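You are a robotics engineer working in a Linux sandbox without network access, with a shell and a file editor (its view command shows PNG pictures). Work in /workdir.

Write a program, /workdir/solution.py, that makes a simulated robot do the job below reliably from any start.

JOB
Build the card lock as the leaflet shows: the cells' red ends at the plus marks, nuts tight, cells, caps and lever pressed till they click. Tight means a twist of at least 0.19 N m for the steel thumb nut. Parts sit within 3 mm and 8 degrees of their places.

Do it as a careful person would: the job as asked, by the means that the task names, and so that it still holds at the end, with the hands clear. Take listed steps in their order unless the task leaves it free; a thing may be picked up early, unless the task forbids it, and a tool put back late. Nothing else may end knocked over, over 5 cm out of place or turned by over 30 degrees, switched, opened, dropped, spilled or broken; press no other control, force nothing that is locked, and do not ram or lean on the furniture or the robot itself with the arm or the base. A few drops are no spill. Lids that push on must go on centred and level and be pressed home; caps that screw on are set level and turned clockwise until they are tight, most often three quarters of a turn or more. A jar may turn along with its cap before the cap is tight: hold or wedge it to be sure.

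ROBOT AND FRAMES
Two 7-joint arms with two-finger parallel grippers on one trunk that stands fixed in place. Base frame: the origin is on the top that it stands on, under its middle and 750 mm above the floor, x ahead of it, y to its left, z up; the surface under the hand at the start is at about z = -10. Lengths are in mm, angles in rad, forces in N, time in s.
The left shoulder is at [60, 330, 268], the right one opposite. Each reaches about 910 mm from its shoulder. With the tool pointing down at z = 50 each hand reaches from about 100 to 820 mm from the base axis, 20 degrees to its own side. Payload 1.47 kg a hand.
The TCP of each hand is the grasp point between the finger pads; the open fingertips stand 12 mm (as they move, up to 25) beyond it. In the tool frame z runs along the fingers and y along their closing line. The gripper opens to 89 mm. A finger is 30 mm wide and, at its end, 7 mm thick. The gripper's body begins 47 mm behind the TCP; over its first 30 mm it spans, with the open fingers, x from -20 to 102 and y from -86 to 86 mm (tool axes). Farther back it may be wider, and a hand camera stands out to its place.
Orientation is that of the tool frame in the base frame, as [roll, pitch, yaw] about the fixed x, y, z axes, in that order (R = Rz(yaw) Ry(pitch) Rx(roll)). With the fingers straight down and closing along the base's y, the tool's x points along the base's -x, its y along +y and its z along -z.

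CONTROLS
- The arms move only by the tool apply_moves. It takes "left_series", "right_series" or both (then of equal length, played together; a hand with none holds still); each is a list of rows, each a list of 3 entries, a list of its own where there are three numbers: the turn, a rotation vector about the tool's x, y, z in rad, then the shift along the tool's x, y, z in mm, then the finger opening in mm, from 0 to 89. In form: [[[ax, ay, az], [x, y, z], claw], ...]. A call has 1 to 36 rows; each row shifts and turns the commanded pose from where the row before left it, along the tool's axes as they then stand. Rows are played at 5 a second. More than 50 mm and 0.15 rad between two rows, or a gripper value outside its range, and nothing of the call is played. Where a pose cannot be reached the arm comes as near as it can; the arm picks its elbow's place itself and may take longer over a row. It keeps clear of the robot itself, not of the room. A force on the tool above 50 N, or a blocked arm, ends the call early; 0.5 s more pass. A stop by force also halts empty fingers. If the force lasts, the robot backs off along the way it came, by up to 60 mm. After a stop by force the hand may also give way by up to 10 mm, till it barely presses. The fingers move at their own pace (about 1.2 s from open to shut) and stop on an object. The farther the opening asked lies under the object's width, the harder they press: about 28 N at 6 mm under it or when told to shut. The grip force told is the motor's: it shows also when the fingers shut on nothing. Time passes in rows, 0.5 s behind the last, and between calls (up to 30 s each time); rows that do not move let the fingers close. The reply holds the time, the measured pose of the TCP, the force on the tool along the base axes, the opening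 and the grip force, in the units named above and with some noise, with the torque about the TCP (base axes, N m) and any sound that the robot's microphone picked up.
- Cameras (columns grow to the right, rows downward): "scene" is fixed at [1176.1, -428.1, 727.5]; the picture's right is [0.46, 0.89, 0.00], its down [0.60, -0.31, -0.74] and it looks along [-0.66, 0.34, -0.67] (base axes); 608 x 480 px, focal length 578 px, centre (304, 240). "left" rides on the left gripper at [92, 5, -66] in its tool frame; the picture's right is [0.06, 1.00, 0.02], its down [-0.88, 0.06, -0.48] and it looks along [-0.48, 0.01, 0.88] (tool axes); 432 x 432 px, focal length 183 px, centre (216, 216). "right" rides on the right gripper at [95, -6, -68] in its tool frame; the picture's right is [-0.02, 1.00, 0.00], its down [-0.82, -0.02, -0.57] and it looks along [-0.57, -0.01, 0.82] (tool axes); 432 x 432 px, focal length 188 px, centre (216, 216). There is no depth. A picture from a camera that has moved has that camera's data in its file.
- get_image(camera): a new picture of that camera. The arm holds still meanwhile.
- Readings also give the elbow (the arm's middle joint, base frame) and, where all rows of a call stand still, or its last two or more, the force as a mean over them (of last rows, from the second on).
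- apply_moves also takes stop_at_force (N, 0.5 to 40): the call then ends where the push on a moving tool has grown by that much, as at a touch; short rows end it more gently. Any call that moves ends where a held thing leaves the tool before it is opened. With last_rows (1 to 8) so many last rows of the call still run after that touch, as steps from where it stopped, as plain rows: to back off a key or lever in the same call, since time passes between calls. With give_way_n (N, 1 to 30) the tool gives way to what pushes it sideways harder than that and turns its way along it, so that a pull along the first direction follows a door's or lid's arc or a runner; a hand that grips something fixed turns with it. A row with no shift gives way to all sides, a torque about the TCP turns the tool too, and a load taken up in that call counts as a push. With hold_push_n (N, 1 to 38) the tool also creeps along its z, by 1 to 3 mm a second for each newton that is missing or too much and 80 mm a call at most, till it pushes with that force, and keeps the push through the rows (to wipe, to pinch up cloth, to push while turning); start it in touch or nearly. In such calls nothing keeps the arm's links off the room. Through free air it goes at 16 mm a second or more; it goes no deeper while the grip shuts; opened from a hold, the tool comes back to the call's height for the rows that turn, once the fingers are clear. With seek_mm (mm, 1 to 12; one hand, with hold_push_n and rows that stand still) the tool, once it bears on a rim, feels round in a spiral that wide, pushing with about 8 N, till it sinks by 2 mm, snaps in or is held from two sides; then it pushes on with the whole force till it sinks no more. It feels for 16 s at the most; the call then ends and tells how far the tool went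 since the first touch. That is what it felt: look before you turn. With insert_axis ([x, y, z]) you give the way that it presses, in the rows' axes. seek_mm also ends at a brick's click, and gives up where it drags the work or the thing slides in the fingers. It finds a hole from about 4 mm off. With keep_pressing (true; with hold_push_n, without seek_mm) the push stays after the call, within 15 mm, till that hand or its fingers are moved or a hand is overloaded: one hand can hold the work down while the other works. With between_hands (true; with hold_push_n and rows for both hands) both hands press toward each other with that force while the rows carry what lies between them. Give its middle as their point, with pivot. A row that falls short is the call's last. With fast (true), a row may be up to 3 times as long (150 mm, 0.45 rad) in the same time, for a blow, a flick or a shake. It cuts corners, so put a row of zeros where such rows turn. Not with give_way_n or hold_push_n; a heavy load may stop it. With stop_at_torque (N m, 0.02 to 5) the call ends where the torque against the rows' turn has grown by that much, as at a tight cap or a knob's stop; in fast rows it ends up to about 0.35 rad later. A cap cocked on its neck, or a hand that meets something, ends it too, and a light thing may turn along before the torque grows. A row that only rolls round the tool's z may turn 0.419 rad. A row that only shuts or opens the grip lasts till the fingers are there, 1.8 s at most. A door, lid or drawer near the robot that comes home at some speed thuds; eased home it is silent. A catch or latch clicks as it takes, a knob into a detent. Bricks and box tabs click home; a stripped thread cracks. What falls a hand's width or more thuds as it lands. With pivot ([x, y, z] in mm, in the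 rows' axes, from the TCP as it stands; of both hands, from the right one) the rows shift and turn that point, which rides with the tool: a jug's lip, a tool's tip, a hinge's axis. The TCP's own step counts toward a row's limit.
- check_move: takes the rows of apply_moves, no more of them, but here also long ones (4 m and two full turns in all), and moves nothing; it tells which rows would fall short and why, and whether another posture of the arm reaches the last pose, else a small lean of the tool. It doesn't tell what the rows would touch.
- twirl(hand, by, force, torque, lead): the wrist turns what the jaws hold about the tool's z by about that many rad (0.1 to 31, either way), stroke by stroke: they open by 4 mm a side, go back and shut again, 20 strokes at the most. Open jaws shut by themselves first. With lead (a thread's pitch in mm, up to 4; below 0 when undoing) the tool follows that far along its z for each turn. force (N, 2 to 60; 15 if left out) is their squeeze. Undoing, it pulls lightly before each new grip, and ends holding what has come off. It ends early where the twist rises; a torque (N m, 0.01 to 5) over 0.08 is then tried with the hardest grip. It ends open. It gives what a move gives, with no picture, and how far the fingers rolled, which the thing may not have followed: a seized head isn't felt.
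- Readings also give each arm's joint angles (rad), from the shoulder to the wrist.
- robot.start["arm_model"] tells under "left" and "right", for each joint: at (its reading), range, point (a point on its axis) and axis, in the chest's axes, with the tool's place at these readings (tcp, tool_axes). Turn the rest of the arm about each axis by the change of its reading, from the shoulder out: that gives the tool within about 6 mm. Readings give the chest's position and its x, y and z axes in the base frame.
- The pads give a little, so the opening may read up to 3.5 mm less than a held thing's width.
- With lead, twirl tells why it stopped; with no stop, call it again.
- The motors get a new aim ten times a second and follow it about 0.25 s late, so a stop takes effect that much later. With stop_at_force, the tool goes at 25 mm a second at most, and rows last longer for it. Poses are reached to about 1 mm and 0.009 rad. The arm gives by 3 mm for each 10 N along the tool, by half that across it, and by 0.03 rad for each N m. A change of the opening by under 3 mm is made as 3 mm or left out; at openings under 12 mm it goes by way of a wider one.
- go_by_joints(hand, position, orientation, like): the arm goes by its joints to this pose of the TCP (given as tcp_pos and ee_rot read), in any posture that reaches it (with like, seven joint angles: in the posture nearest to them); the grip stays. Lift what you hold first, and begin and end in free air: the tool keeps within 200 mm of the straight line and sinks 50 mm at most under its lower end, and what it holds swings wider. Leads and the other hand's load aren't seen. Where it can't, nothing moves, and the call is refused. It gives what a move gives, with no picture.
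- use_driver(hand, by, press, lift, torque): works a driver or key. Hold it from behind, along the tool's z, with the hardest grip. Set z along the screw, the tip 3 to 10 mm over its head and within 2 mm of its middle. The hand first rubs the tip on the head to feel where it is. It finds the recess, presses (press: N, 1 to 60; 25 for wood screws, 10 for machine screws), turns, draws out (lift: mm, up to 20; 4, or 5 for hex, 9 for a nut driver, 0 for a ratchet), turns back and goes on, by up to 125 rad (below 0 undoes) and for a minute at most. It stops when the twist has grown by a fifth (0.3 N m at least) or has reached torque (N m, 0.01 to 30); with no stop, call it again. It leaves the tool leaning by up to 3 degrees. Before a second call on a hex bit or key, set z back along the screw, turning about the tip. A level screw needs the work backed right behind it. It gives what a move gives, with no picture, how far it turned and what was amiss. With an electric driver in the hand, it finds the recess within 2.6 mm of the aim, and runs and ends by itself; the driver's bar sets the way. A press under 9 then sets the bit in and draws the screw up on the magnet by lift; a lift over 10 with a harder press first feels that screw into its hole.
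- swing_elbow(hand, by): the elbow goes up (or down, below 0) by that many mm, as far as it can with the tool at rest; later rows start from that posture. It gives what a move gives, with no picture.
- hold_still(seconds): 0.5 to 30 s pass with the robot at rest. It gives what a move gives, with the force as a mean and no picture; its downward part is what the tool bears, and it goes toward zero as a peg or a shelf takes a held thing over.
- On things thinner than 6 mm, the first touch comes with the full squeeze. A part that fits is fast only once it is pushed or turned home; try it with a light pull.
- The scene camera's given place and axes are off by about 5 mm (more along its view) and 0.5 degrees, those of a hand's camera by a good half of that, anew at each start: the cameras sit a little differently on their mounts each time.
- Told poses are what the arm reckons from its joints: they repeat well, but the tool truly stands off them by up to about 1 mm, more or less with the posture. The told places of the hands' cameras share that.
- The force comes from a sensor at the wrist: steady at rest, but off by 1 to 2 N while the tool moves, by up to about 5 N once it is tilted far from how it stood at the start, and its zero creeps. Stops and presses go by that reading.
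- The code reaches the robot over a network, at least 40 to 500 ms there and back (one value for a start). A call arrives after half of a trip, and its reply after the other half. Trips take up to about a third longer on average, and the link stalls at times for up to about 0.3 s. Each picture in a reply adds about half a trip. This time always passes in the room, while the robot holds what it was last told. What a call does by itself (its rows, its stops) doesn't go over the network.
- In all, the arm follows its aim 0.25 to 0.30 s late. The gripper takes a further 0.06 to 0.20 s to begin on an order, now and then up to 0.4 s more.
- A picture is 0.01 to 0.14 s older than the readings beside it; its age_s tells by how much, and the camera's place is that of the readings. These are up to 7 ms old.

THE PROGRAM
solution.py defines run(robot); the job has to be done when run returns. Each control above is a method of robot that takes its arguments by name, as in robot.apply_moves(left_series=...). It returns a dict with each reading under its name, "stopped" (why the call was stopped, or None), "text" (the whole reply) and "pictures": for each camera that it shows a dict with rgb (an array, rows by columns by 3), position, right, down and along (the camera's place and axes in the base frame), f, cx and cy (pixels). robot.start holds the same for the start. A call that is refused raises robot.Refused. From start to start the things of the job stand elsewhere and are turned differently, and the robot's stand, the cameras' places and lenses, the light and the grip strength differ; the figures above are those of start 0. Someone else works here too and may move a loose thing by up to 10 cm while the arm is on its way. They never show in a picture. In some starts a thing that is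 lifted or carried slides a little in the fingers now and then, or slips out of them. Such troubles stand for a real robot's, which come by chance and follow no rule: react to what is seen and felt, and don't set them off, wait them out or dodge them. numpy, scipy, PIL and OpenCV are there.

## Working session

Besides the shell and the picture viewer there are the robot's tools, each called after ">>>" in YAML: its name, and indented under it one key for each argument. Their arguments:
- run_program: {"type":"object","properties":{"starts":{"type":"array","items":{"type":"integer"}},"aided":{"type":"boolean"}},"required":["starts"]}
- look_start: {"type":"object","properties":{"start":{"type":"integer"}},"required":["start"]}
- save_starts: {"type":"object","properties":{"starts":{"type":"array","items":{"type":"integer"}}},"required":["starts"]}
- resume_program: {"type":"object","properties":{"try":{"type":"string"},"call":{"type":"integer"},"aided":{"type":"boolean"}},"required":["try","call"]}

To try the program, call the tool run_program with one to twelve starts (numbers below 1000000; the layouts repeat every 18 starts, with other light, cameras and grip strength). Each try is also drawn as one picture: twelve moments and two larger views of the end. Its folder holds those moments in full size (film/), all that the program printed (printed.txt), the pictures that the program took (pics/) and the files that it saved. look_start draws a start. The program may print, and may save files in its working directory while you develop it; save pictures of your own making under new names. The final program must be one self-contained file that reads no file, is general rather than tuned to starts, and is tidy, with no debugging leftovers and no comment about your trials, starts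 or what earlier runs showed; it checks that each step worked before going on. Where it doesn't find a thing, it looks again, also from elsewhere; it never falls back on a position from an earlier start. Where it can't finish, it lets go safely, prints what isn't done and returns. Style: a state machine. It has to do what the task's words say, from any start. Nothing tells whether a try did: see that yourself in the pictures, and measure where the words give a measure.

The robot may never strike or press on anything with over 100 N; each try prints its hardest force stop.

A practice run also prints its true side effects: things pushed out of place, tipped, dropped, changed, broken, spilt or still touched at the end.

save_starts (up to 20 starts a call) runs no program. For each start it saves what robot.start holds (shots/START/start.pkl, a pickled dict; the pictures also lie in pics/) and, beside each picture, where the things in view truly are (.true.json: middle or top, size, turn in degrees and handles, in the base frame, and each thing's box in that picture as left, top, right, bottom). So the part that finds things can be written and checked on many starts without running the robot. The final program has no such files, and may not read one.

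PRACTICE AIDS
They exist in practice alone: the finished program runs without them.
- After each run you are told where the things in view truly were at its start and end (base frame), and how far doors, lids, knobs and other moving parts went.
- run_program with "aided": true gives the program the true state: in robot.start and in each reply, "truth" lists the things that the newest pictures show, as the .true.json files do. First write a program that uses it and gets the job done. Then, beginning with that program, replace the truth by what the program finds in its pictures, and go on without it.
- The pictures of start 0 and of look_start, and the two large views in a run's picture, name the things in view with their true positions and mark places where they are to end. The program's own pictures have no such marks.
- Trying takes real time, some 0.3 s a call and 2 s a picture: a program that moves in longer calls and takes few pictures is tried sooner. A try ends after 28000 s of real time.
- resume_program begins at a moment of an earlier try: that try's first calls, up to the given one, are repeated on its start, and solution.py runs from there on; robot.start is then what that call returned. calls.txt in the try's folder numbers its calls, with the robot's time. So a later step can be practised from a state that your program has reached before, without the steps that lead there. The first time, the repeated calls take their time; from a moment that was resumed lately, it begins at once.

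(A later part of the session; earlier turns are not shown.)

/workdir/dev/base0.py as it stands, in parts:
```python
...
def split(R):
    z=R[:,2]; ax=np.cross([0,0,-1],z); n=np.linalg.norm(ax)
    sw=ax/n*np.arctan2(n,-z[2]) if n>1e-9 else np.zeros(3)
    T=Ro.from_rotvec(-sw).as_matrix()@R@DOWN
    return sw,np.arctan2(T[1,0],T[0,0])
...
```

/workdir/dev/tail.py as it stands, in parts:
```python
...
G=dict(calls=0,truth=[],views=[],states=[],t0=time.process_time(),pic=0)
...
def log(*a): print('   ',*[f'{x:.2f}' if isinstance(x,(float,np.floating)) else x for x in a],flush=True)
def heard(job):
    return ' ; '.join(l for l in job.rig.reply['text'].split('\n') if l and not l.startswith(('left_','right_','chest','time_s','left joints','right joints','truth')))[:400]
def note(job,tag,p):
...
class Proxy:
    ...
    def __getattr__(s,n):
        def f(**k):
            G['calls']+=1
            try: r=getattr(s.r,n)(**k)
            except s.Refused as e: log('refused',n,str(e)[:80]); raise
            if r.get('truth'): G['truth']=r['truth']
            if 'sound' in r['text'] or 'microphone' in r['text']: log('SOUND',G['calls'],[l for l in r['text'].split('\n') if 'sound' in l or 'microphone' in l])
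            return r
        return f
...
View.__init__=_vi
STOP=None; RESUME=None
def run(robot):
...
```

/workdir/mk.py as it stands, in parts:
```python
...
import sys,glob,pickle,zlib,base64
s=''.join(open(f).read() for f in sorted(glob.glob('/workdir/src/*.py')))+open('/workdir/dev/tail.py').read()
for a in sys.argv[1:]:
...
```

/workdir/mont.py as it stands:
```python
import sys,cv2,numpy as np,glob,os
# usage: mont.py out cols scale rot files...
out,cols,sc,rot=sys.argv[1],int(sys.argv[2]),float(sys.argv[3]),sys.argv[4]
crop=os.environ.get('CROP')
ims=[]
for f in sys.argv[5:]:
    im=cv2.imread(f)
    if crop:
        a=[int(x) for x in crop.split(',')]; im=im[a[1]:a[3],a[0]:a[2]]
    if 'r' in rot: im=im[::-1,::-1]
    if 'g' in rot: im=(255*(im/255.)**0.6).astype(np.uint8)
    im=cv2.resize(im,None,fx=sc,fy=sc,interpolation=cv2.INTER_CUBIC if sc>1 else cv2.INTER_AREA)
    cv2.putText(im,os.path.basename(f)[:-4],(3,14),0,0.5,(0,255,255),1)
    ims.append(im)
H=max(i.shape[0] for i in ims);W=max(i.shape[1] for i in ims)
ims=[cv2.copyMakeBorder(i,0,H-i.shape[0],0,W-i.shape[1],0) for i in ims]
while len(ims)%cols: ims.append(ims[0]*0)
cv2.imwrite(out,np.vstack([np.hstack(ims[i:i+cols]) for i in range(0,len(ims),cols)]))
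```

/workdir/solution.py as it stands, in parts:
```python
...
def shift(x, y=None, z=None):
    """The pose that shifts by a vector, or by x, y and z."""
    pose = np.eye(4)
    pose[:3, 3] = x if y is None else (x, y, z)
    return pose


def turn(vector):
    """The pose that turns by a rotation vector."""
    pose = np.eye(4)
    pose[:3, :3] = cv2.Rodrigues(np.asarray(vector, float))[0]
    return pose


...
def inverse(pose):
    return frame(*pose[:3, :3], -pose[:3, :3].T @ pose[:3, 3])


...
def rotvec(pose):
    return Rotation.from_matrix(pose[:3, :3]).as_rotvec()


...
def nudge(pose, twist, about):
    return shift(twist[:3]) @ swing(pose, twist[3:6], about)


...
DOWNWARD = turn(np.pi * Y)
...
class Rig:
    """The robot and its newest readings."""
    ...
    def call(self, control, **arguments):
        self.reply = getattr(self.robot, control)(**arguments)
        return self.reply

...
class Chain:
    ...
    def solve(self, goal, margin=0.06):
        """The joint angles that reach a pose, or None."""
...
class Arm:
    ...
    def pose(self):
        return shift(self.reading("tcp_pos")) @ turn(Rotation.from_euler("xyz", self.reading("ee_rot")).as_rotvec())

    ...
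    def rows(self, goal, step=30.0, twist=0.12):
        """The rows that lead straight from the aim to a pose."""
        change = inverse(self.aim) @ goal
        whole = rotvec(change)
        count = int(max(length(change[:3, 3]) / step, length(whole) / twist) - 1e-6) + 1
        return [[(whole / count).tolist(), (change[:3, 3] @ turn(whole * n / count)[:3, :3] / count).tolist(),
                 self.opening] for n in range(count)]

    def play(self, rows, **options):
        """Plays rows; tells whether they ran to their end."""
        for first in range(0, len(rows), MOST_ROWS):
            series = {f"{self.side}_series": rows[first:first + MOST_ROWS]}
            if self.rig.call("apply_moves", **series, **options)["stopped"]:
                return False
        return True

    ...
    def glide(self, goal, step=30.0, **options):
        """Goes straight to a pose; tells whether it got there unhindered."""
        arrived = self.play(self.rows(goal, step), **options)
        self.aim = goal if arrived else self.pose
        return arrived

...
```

```bash
cd /workdir && sed -n 105,215p runs/012_start17/printed.txt | grep -v "close 20" | sed 's/: the force on the tool changed.*//' | cut -c1-260
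```

```text
    SEAT cell [-0.65 -0.06  6.15] [-0.19 -1.27  0.48] <m0.48 e0.46 p0.89 s1.09>
    seat cell [424.6  -0.1  49.7] z [0.01 0.02 1.  ] <m0.48 e0.46 p0.89 s1.09> err [-0.4  0.9  0.7] tilt 15 yaw -95.0
    touch [ 0.35 -0.18  4.88] [0.3 0.  0.1] stopped in row 9 (left hand)
    push [ 1.95 -0.28 -0.82] [-2.3  5.2 14.1] heard: snap
    push [ 2.35 -0.48 -0.82] [-6.5  9.6 25.5] 
    push [ 3.65 -0.88 -0.92] [-9.1 12.7 37. ] 
[223 t411 cpu71 v62] inspect cell
    SEAT cell [-0.47  0.34  0.  ] [ 0.97 -0.69  0.01] <m0.42 e0.43 p0.83 s0.89>
    seat cell [425.   -0.3  43.5] z [-0.02  0.01  1.  ] <m0.42 e0.43 p0.83 s0.89> err [0.  0.7 0.5] tilt 6 yaw -95.0
[229 t418 cpu71 v64] locate circuit
[237 t432 cpu73 v67] choose_grasp circuit
    grasp True left 0.46 tilt 0.01 [0.   0.   5.17] 40.43 32.43
[240 t439 cpu73 v67] pick circuit
    pregrasp [0.17 0.08 0.04] <m0.55 e0.54 p0.82 s1.01> <m0.56 e0.55 p0.82 s1.01>
    width 23.20 22.43 27.9 [ 0.3 -0.1 -0.1]
    hold [ 0.08 -0.18 -0.18] [ 0.34  0.29 -0.58] <m0.35 e0.47 p0.64 s0.53>
[246 t447 cpu73 v69] insert circuit
    hold [ 0.03 -0.06 -0.26] [ 0.13 -0.71  0.12] <m0.29 e0.43 p0.51 s0.53>
    anchor [ 0.39  0.04 -0.31] [ 0.01 -0.01 -0.05] aim err [-0.55 -0.17 -0.23]
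    lowered -1.00 [0.68 0.7  2.25] [0.  0.1 0.6] stopped in row 7 (left hand)
    sought [  2.41 -11.3    2.15] the left tool went since the first touch: [-11.9, -0.7, -0.1]
[255 t473 cpu73 v70] inspect circuit
    SEAT circuit [  1.99 -10.38   2.65] [ 0.04 -0.35 -2.86] <m0.52 e0.52 p0.79 s0.99>
    seat circuit [395.7 -58.2  46.7] z [0.   0.01 1.  ] <m0.52 e0.52 p0.79 s0.99> err [-0.3 -0.2  0.7] tilt 0 yaw -98.0
[264 t492 cpu74 v72] locate motor
[271 t507 cpu75 v75] choose_grasp motor
    grasp True left 0.38 tilt 0.01 [0.   0.   7.17] 52.51 44.51
[273 t512 cpu76 v75] pick motor
    pregrasp [-0.11  0.07  0.04] <m0.38 e0.40 p0.85 s0.90> <m0.38 e0.39 p0.85 s0.90>
    width 34.70 34.51 28.1 [ 0.4 -0.3  0.1]
    hold [0.13 0.37 0.01] [0.34 0.24 0.35] <m0.31 e0.37 p0.91 s0.59>
[279 t519 cpu76 v77] insert motor
    hold [0.13 0.08 0.27] [-0.38 -2.29  0.43] <m0.28 e0.33 p0.87 s0.60>
    anchor [-0.02 -0.02  0.23] [-0.01  0.    0.01] aim err [-0.07 -0.7   0.01]
    lowered -1.00 [0.22 0.4  5.97] [0.1 0.  0.4] stopped in row 6 (left hand)
    sought [2.96 2.27 5.57] the left tool went since the first touch: [1.6, -2.5, 0.0]
[288 t548 cpu76 v78] inspect motor
    SEAT motor [2.69 2.06 5.94] [ 0.64 -0.45  0.41] <m0.51 e0.49 p0.84 s1.09>
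    seat motor [ 404.  -101.4   50.8] z [-0.01  0.01  1.  ] <m0.51 e0.49 p0.84 s1.09> err [ 0.  -0.4  0.8] tilt 1 yaw 85.0
[295 t565 cpu77 v80] locate cassette
    close 130 cassette [ 459.3 -276.    10.5] z [-0.01  0.01  1.  ] <m0.66 e0.68 p0.90 s0.90> err [0.3 0.  0.5] tilt 0 yaw 41.0
    close 130 cassette [ 459.3 -276.    10.3] z [ 0.   -0.01 -1.  ] <m0.40 e0.61 p0.67 s0.35> err [0.3 0.  0.3] tilt 0 yaw 41.0
    close 130 cassette [ 438.1 -261.    10. ] z [-0. -0.  1.] <m0.09 e0.16 p0.48 s0.97> err [-20.9  15.   -0. ] tilt 0 yaw 41.0
[306 t582 cpu79 v83] locate cassette
[318 t604 cpu80 v86] choose_grasp cassette
    grasp True right 0.61 tilt 0.01 [0.   0.   6.67] 52.51 44.51
[322 t614 cpu80 v86] pick cassette
    pregrasp [ 0.11 -0.05 -0.03] <m0.68 e0.70 p0.82 s0.92> <m0.68 e0.70 p0.82 s0.92>
    width 34.70 34.51 27.9 [-0.1  0.   0. ]
    hold [ 0.06 -0.32  0.21] [ 0.21  0.11 -0.06] <m0.62 e0.70 p0.87 s0.71>
[328 t621 cpu81 v88] insert cassette
    hold [-0.01 -0.04  0.01] [0.05 0.08 0.12] <m0.47 e0.62 p0.44 s0.71>
    anchor [-0.26  0.09 -0.15] [ 0.   -0.   -0.01] aim err [-0.02 -0.66 -0.27]
    lowered -1.00 [-0.7   0.61  5.64] [-0.4  0.2  0.1] stopped in row 5 (right hand)
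    sought [2.12 1.58 5.54] the right tool went since the first touch: [0.8, -2.7, -0.1]
[337 t649 cpu81 v89] inspect cassette
    SEAT cassette [1.86 0.56 4.63] [16.15 -0.41 -1.35] <m0.61 e0.62 p0.91 s0.92>
    seat cassette [ 397.2 -135.9   46.7] z [-0.28  0.04  0.96] <m0.61 e0.62 p0.91 s0.92> err [ 0.2  0.1 -0.3] tilt 16 yaw -7.0
[344 t657 cpu81 v91] locate spindle
[354 t676 cpu82 v94] choose_grasp spindle
    grasp True right 0.63 tilt 0.01 [ 0.    0.   36.17] 25.54 17.54
[356 t679 cpu83 v94] pick spindle
    pregrasp [-0.64  0.14  0.  ] <m0.46 e0.45 p0.97 s1.02> <m0.54 e0.52 p0.97 s1.02>
    width 7.80 7.54 27.4 [ 0.  -0.1 -0.2]
    hold [ 0.03 -0.31  0.09] [-0.74 -0.14 -0.67] <m0.37 e0.53 p0.96 s0.39>
[362 t687 cpu83 v96] insert spindle
    hold [-0.02 -0.05 -0.01] [-0.43  0.06 -0.19] <m0.10 e0.20 p0.51 s0.40>
    anchor [ 0.02 -0.21  0.25] [-0.   -0.    0.01] aim err [-0.61  0.21  0.34]
    lowered -1.00 [-0.17  0.53 20.39] [-0.5  0.1  0.4] stopped in row 6 (right hand)
    sought [-3.53 -1.1  13.69] the right tool went since the first touch: [-5.4, -1.4, -6.8] ; stopped in row 10 (right hand): it sank and bears again, or is held from two sides; the commanded pose is now the measured one
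[371 t704 cpu83 v97] inspect spindle
    SEAT spindle [-0.08 -1.89 15.79] [11.63 -4.58 86.75] <m0.08 e0.16 p0.45 s0.89>
    seat spindle [ 392.4 -135.4   76. ] z [-0.19 -0.06  0.98] <m0.08 e0.16 p0.45 s0.89> err [ 1.4 -0.4 17. ] tilt 16 yaw 82.0
[378 t722 cpu84 v99] locate cover
[384 t738 cpu85 v102] choose_grasp cover
    grasp True left 0.70 tilt 0.18 [ 0.   0.  14.9] 74.07 66.07
[387 t747 cpu85 v102] pick cover
    pregrasp [-0.5  -0.43 -0.12] <m0.47 e0.54 p0.95 s0.67> <m0.57 e0.66 p0.96 s0.67>
    width 56.10 56.07 27.9 [-0.4 -0.3 -0.1]
    hold [-0.04 -0.32  0.07] [0.35 0.05 0.15] <m0.40 e0.57 p0.74 s0.41>
[393 t754 cpu86 v104] insert cover
    hold [ 0.13 -0.08  0.1 ] [0.53 0.15 0.04] <m0.33 e0.48 p0.67 s0.41>
    anchor [ 0.  0. -0.] [-0.  0.  0.] aim err [-0.15  0.77 -0.49]
    lowered -1.00 [ 0.26 -1.16 24.88] [ 0.2  0.2 -1.2] stopped in row 35 (left hand)
    sought [ 1.2  -4.78 11.08] the left tool went since the first touch: [-4.6, 0.1, -11.9] ; stopped in row 10 (left hand): it sank and bears again, or is held from two sides; the commanded pose is now the measured one
[402 t777 cpu86 v105] inspect cover
    SEAT cover [ 2.62 -6.64 11.37] [-3.58 -3.6  -1.72] <m0.61 e0.64 p0.87 s0.86>
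    seat cover [402.2 -39.2  57.5] z [0.07 0.06 1.  ] <m0.61 e0.64 p0.87 s0.86> err [ 0.2 -0.2  0.5] tilt 5 yaw -97.0
[407 t782 cpu86 v107] locate nut
[413 t790 cpu88 v110] choose_grasp nut
```

```bash
cd /workdir && ls runs/012_start17/pics | sed -n 131,150p | tr '\n' ' '; P=runs/012_start17/pics; F=$(ls $P/*.png | sort -t/ -k4 -n | grep -v 000_ | sed -n '68,70p;76,78p'); echo $F; CROP=90,60,350,320 python mont.py v/a.png 3 1.6 g $F
```

```text
113_right.json 113_right.png 1141_right.json 1141_right.png 1145_right.json 1145_right.png 1151_right.json 1151_right.png 1153_right.json 1153_right.png 1157_right.json 1157_right.png 1162_right.json 1162_right.png 1167_right.json 1167_right.png 1171_right.json 1171_right.png 1177_right.json 1177_right.png runs/012_start17/pics/285_left.png runs/012_start17/pics/296_left.png runs/012_start17/pics/300_left.png runs/012_start17/pics/320_left.png runs/012_start17/pics/332_left.png runs/012_start17/pics/334_left.png
```

View /workdir/v/a.png

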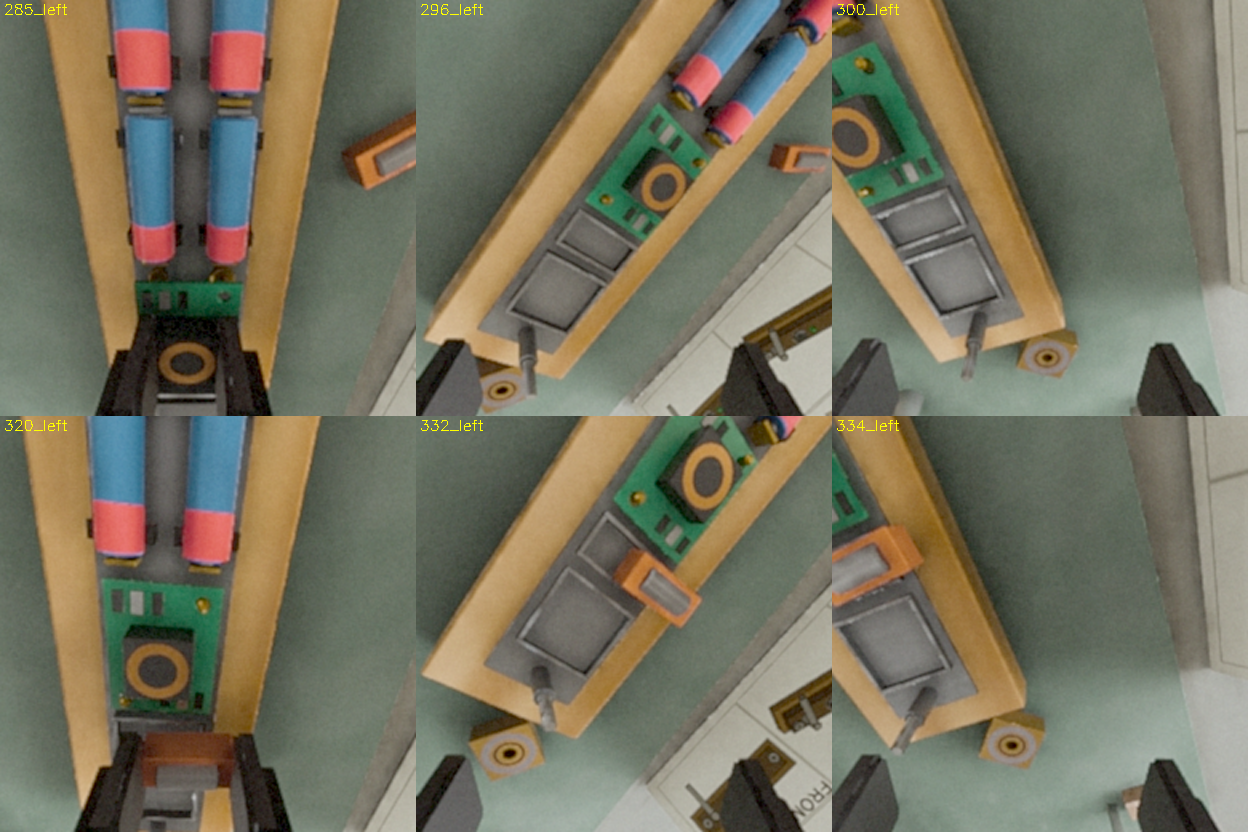

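```bash
cd /workdir && python - <<'E'
s=open('dev/tail.py').read()
s=s.replace("            G['calls']+=1\n","            G['calls']+=1\n            if time.time()-G['w0']>WALL or G['calls']>2500: print('WATCHDOG'); raise KeyboardInterrupt\n")
s=s.replace("pic=0)","pic=0,w0=time.time())").replace("STOP=None;","WALL=2400; STOP=None;")
s=s.replace("'truth')))[:400]","'truth'))).replace(': the force on the tool changed by as much as was asked; the commanded pose now lies on the row\\'s line, as far along as the tool got','')[:400]")
s=s.replace("""if 'sound' in r['text'] or 'microphone' in r['text']: log('SOUND',G['calls'],[l for l in r['text'].split('\\n') if 'sound' in l or 'microphone' in l])""","""if 'heard' in r['text']: log('SOUND',G['calls'],n,r.get('heard'))""")
open('dev/tail.py','w').write(s)
E
cat > dev/t4.py <<'E'
np.set_printoptions(precision=2,suppress=True,linewidth=200)
def run(robot):
    rig=Rig(robot); L,R=rig.arms
    def jump(a,T): a.jump(T,a.chain.solve(T))
    def park(a):
        s=np.sign(a.chain.shoulder[1]); jump(a,shift(290,s*540,320)@turn(Z*(np.pi+s*.7))@DOWNWARD)
    def err(a,T): return np.r_[a.pose[:3,3]-T[:3,3],rotvec(a.pose@inverse(T))*1000]
    park(R)
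    for a,yaw in ((L,1.5),(R,-1.6)):
        T0=shift(400,-50,190)@turn(Z*yaw)@DOWNWARD
        for name,step,n,kw in (('1mm',1,1,{}),('2mm',2,1,{}),('4mm',4,1,{}),('2x2 guard',2,2,dict(stop_at_force=4)),('4 guard',4,1,dict(stop_at_force=4))):
            jump(a,shift(10,10,20)@T0); jump(a,T0); print(a.side,name,err(a,T0))
            for k in range(8):
                T=shift(-step*n*Z)@a.aim; a.glide(T,step,**kw); e=err(a,T)
                if k%4==3: rig.call('hold_still',seconds=1); print('   ',e,'then',err(a,T))
                else: print('   ',e)
        jump(a,shift(10,10,20)@T0); jump(a,T0); print('feedback'); c=np.zeros(6)
        for k in range(10):
            T=shift(0,0,-3*k-3)@T0; a.glide(nudge(T,c,T[:3,3]),3); e=err(a,T); print('   ',e); c-=0.7*e*[1,1,0,1e-3,1e-3,1e-3]
        print('hops')
        for dx in (0,0,0.3,0.6,0.9,0,-0.3,-0.6,0):
            U=shift(dx,0,0)@T; a.play(a.rows(shift(4*Z)@U)); a.aim=shift(4*Z)@U; a.glide(U,2,stop_at_force=4); print('   ',dx,err(a,U))
        park(a)
    print(rig.reply.keys())
E
cat src/[a-e]*.py dev/t4.py > solution.py
```

```text
(no output)
```

>>> run_program:
  starts: [17]
  aided: true

```text
start 17: the program ran to its end; ended at 199 s after 183 calls; force stops 0; side effects: none; picture: runs/013_start17/film.png
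truly, at the start (base frame, mm): spring cassette middle [389.0, -228.0, 10.0], turned 41.0 degrees; square spindle middle [420.0, -335.0, 27.0], turned -24.0 degrees; clutch motor middle [498.0, 3.0, 13.0], turned -63.0 degrees; reader circuit middle [315.0, -316.0, 10.0], turned 30.0 degrees; bronze lock cover middle [190.0, -69.0, 15.0], turned -85.0 degrees; lock cell middle [525.0, 236.0, 9.0], turned 90.0 degrees; lock cell middle [498.0, 162.0, 9.0], turned -95.0 degrees; lock cell middle [465.0, 239.0, 9.0], turned 83.0 degrees; lock cell middle [441.0, 168.0, 9.0], turned 82.0 degrees; steel thumb nut middle [431.0, 294.0, 10.0], turned -9.0 degrees; steel thumb nut middle [370.0, 208.0, 10.0], turned 106.0 degrees; round reader cap middle [305.0, 332.0, -3.0], turned 125.0 degrees; green signal lens middle [332.0, 227.0, 9.0], turned 63.0 degrees; door lever middle [255.0, -274.0, 25.0], turned -5.0 degrees; lock chassis middle [408.0, -38.0, 40.0], turned -95.0 degrees; card lock leaflet middle [656.0, -58.0, 124.0], turned -99.0 degrees
truly, at the end (base frame, mm): spring cassette middle [389.0, -228.0, 10.0], turned 41.0 degrees; square spindle middle [420.0, -335.0, 27.0], turned -24.0 degrees; clutch motor middle [498.0, 3.0, 13.0], turned -63.0 degrees; reader circuit middle [315.0, -316.0, 10.0], turned 30.0 degrees; bronze lock cover middle [190.0, -69.0, 15.0], turned -85.0 degrees; lock cell middle [525.0, 236.0, 9.0], turned 90.0 degrees; lock cell middle [498.0, 162.0, 9.0], turned -95.0 degrees; lock cell middle [465.0, 239.0, 9.0], turned 83.0 degrees; lock cell middle [441.0, 168.0, 9.0], turned 82.0 degrees; steel thumb nut middle [431.0, 294.0, 10.0], turned -9.0 degrees; steel thumb nut middle [370.0, 208.0, 10.0], turned 106.0 degrees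; round reader cap middle [305.0, 332.0, -3.0], turned 125.0 degrees; green signal lens middle [332.0, 227.0, 9.0], turned 63.0 degrees; door lever middle [255.0, -274.0, 25.0], turned -5.0 degrees
  0.   -0.3   2.11  3.53 -0.59]
    [ 0.2   0.1  -0.4   2.11  3.53 -0.59] then [ 0.2   0.   -0.4   2.11  3.53 -0.59]
    [ 0.4  -0.3   0.2   0.11  3.59 -0.59]
    [ 0.2  -0.2  -0.1   2.11  3.53 -0.59]
    [ 0.2  -0.1  -0.1   0.11  3.59 -0.59]
    [ 0.1  -0.1  -0.4   0.11  3.59 -0.59] then [ 0.1   0.   -0.2   2.11  3.53 -0.59]
right 2x2 guard [ 0.3   0.3  -0.3   2.11  3.53 -0.59]
    [ 0.    0.2   0.2   2.11  3.53 -0.59]
    [ 0.1   0.1  -0.2   0.11  3.59 -0.59]
    [ 0.1   0.4   0.    0.11  3.59 -0.59]
    [ 0.   -0.2   0.1   2.11  3.53 -0.59] then [ 0.   -0.2   0.2   2.11  3.53 -0.59]
    [ 0.1  -0.5  -0.1   0.11  3.59 -0.59]
    [ 0.2  -0.1  -0.2   2.11  3.53 -0.59]
    [ 0.6   0.   -0.3   0.11  3.59 -0.59]
    [ 0.7  -0.1  -0.3   0.11  3.59 -0.59] then [ 0.8   0.    0.    2.11  3.53 -0.59]
right 4 guard [ 0.2   0.    0.1   2.11  3.53 -0.59]
    [-0.3   0.7  -0.3   2.11  3.53 -0.59]
    [ 0.5  -0.1   0.2   2.11  3.53 -0.59]
    [ 0.3  -0.1  -0.6   0.11  3.59 -0.59]
    [ 0.5  -0.2  -0.3   2.11  3.53 -0.59] then [ 0.5  -0.2  -0.2   2.11  3.53 -0.59]
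    [ 0.5   0.   -0.2   0.11  3.59 -0.59]
    [-0.5  -0.3  -0.8   0.11  3.59 -0.59]
    [ 0.1  -0.3   0.4   0.11  3.59 -0.59]
    [ 0.2  -0.1   0.1   0.11  3.59 -0.59] then [ 0.2  -0.1   0.3   2.11  3.53 -0.59]
feedback
    [ 0.3   0.    0.3   2.11  3.53 -0.59]
    [-0.1   0.    0.5  -4.1  -3.48  1.41]
    [ 0.    0.1   0.   -4.1  -3.47 -0.59]
    [-0.1   0.1  -0.2   0.16  5.59 -0.59]
    [ 0.1   0.3  -0.4   0.11  3.59 -0.59]
    [-0.7   0.3  -0.4   1.87 -4.65  1.4 ]
    [ 0.4  -0.2   0.4   3.87 -4.7   1.4 ]
    [ 0.5  -0.2  -0.2   0.16  5.59  1.41]
    [-0.6   0.4  -0.3   0.16  5.59  1.41]
    [-0.3   0.3  -0.6   1.81 -5.66 -7.6 ]
hops
    0 [ 0.    0.2  -0.1   1.84 -5.65  1.4 ]
    0 [-0.2   0.2   0.5   1.84 -5.65  1.4 ]
    0.3 [-0.2   0.4   0.    1.84 -5.65  1.4 ]
    0.6 [-0.7   0.5   0.5   1.84 -5.65  1.4 ]
    0.9 [-0.1   0.2   0.3   1.84 -5.65  1.4 ]
    0 [-0.3   0.8   0.    1.84 -5.65  1.4 ]
    -0.3 [-0.1   0.6  -0.2   1.84 -5.65  1.4 ]
    -0.6 [ 0.    0.6  -0.1   1.84 -5.65  1.4 ]
    0 [-0.5   0.5  -0.1   1.84 -5.65  1.4 ]
dict_keys(['stopped', 'text', 'time_s', 'left_tcp_pos', 'left_ee_rot', 'left_ft_force', 'left_ft_torque', 'left_grip_width', 'left_grip_force', 'left_joint angles', 'left_elbow', 'right_tcp_pos', 'right_ee_rot', 'right_ft_force', 'right_ft_torque', 'right_grip_width', 'right_grip_force', 'right_joint angles', 'right_elbow', 'chest position', 'chest axes', 'truth', 'pictures'])
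```

```bash
cd /workdir; head -85 runs/013_start17/printed.txt | tr -s ' ' | cut -c1-90
```

```text
left 1mm [-0.4 0. -0.3 0.11 1.59 -2.41]
 [ 0. 0.4 -0.2 -2.04 -0.45 -2.41]
 [ 0.1 0.3 -0.3 -2.04 -0.45 -2.41]
 [ 0.1 0.2 -0.4 -2.04 -0.45 -2.41]
 [ 0.1 0.3 -0.5 -2.04 -0.45 -2.41] then [ 0.2 0.2 -0.1 -2.04 -0.45 -2.41]
 [ 0.1 0.2 -0.1 -2.04 -0.45 -2.41]
 [ 0. 0.1 -0.2 -2.04 -0.45 -2.41]
 [-0.1 0.2 -0.3 -2.04 -0.45 -2.41]
 [ 0. 0.2 -0.3 -2.04 -0.45 -2.41] then [ 0. 0.2 -0.2 -2.04 -0.45 -2.41]
left 2mm [ 0.2 0.1 -0.4 -1.03 -0.34 -0.41]
 [ 0. -0.1 0.3 -1.95 0.73 -2.41]
 [ 0. -0.2 -0.1 -1.95 0.73 -2.41]
 [ 0.1 -0.3 -0.2 -1.95 0.73 -2.41]
 [-0.1 -0.1 -0.4 -1.88 1.73 -2.41] then [ 0. -0.1 -0.1 -1.95 0.73 -2.41]
 [ 0.2 -0.3 -0.5 -1.88 1.73 -2.41]
 [ 0.3 -0.2 -0.2 -1.95 0.73 -2.41]
 [ 0.1 -0.2 -0.1 -1.95 0.73 -2.41]
 [ 0. -0.1 0.4 -1.95 0.73 -2.41] then [ 0. 0. 0.3 -1.95 0.73 -2.41]
left 4mm [-0.1 -0.5 0.2 0.11 1.59 -2.41]
 [ 0. 0.2 0. -1.95 0.73 -2.41]
 [ 0.1 0. -0.5 -1.95 0.73 -2.41]
 [ 0.1 0. -0.7 0.11 1.59 -2.41]
 [-0.1 0.3 -0.3 -1.88 1.73 -2.41] then [ 0. 0.3 0.1 -1.95 0.73 -2.41]
 [ 0.2 -0.3 -0.3 -1.95 0.73 -2.41]
 [-0.1 -0.1 0.5 -1.95 0.73 -2.41]
 [-0.1 0.1 0.2 -1.95 0.73 -2.41]
 [ 0.2 -0.4 -0.2 -1.95 0.73 -2.41] then [ 0.2 -0.4 -0.1 -1.95 0.73 -2.41]
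left 2x2 guard [-0.1 -0.6 -0.1 -1.95 0.73 -2.41]
 [ 0.1 0.1 0.3 -1.95 0.73 -2.41]
 [ 0.3 -0.1 -0.1 -1.95 0.73 -2.41]
 [ 0. -0.1 -0.2 -1.88 1.73 -2.41]
 [ 0. 0. -0.3 -1.88 1.73 -2.41] then [ 0.1 0. 0.1 -1.95 0.73 -2.41]
 [ 0.2 -0.1 -0.2 -1.95 0.73 -2.41]
 [-0.5 -0.1 0.1 -1.88 1.73 -2.41]
 [-0.4 -0.2 0.3 -1.95 0.73 -2.41]
 [-0.3 -0.3 0.1 -1.95 0.73 -2.41] then [-0.3 -0.3 0.3 -1.95 0.73 -2.41]
left 4 guard [ 0.4 0.3 0. 0.11 1.59 -0.41]
 [ 0.3 0.2 -0.2 -2.02 -0.26 -2.41]
 [ 0.2 0.4 -0.2 -1.88 1.73 -2.41]
 [ 0.1 0.3 -0.5 0.11 1.59 -2.41]
 [ 0.5 0.1 -0.5 -1.88 1.73 -2.41] then [ 0.6 0.1 -0.3 -2.02 -0.26 -2.41]
 [ 0.5 -0.1 -0.3 -2.02 -0.26 -2.41]
 [-0.2 0.5 -0.4 -1.88 1.73 -0.41]
 [ 0. 0.1 -0.2 -2.02 -0.26 -2.41]
 [ 0.1 0. 0.2 -2.02 -0.26 -2.41] then [ 0.1 0.1 0.1 -2.02 -0.26 -2.41]
feedback
 [ 0. -0.3 -0.1 -2.02 -0.26 -2.41]
 [-0.7 -0.1 0. -2.02 -0.26 -2.41]
 [ 0.5 0.1 -0.3 -1.88 1.73 -2.41]
 [ 0.1 -0.1 -0.8 6.88 -2.06 5.59]
 [ 0. 0.4 0.2 0.11 1.59 -2.41]
 [ 0.3 0.2 -0.3 0.11 1.59 -2.41]
 [-0.4 -1. 0. 0.11 1.59 7.59]
 [ 0.6 0.4 0. 0.11 1.59 -2.41]
 [-0.5 0.6 -0.2 0.11 1.59 -2.41]
 [ 0.3 0. -0.3 -3.51 -7.37 6.6 ]
hops
 0 [ 0.1 -0.1 -0.1 0.11 1.59 -2.41]
 0 [ 0. -0.3 -0.3 0.11 1.59 -2.41]
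 0.3 [-0.2 -0.6 -0.1 0.11 1.59 -2.41]
 0.6 [-0.5 -0.5 0.1 0.11 1.59 -2.41]
 0.9 [-0.2 -0.7 -0.1 0.11 1.59 -2.41]
 0 [-0.1 -0.5 -0.3 0.11 1.59 -2.41]
 -0.3 [ 0.1 -0.4 0.5 0.11 1.59 -2.41]
 -0.6 [ 0.1 0. -0.3 0.11 1.59 -2.41]
 0 [-0.2 -0.3 0.1 0.11 1.59 -2.41]
right 1mm [ 0.4 0.1 0.3 2.11 3.53 -0.59]
 [ 0.4 -0.1 0.1 2.11 3.53 -0.59]
 [ 0.5 0.2 0.1 2.11 3.53 -0.59]
 [ 0.2 0.3 -0.1 2.11 3.53 -0.59]
 [ 0.3 0. -0.2 2.11 3.53 -0.59] then [ 0.3 0. -0.1 2.11 3.53 -0.59]
 [ 0.3 0. -0.1 2.11 3.53 -0.59]
 [ 0.2 -0.3 -0.4 2.11 3.53 -0.59]
 [ 0.3 0.1 -0.3 0.11 3.59 -0.59]
 [ 0.3 -0.1 -0.5 0.11 3.59 -0.59] then [ 0.3 -0.1 -0.4 2.11 3.53 -0.59]
right 2mm [ 0.4 -0.4 -0.4 2.11 3.53 -0.59]
 [ 0.5 -0.4 -0.2 2.11 3.53 -0.59]
 [ 0.3 -0.4 -0.2 2.11 3.53 -0.59]
 [ 0.4 -0.4 -0.4 0.11 3.59 -0.59]
 [ 0.5 -0.2 -0.1 2.11 3.53 -0.59] then [ 0.5 -0.2 -0.2 2.11 3.53 -0.59]
 [ 0.6 -0.1 -0.5 0.11 3.59 -0.59]
 [ 0.7 0. 0.2 2.11 3.53 -0.59]
 [ 0.5 0.1 -0.3 2.11 3.53 -0.59]
 [ 0.6 0. 0.4 2.11 3.53 -0.59] then [ 0.6 0. 0.5 2.11 3.53 -0.59]
right 4mm [ 0.1 -0.7 0.1 2.11 3.53 -0.59]
```

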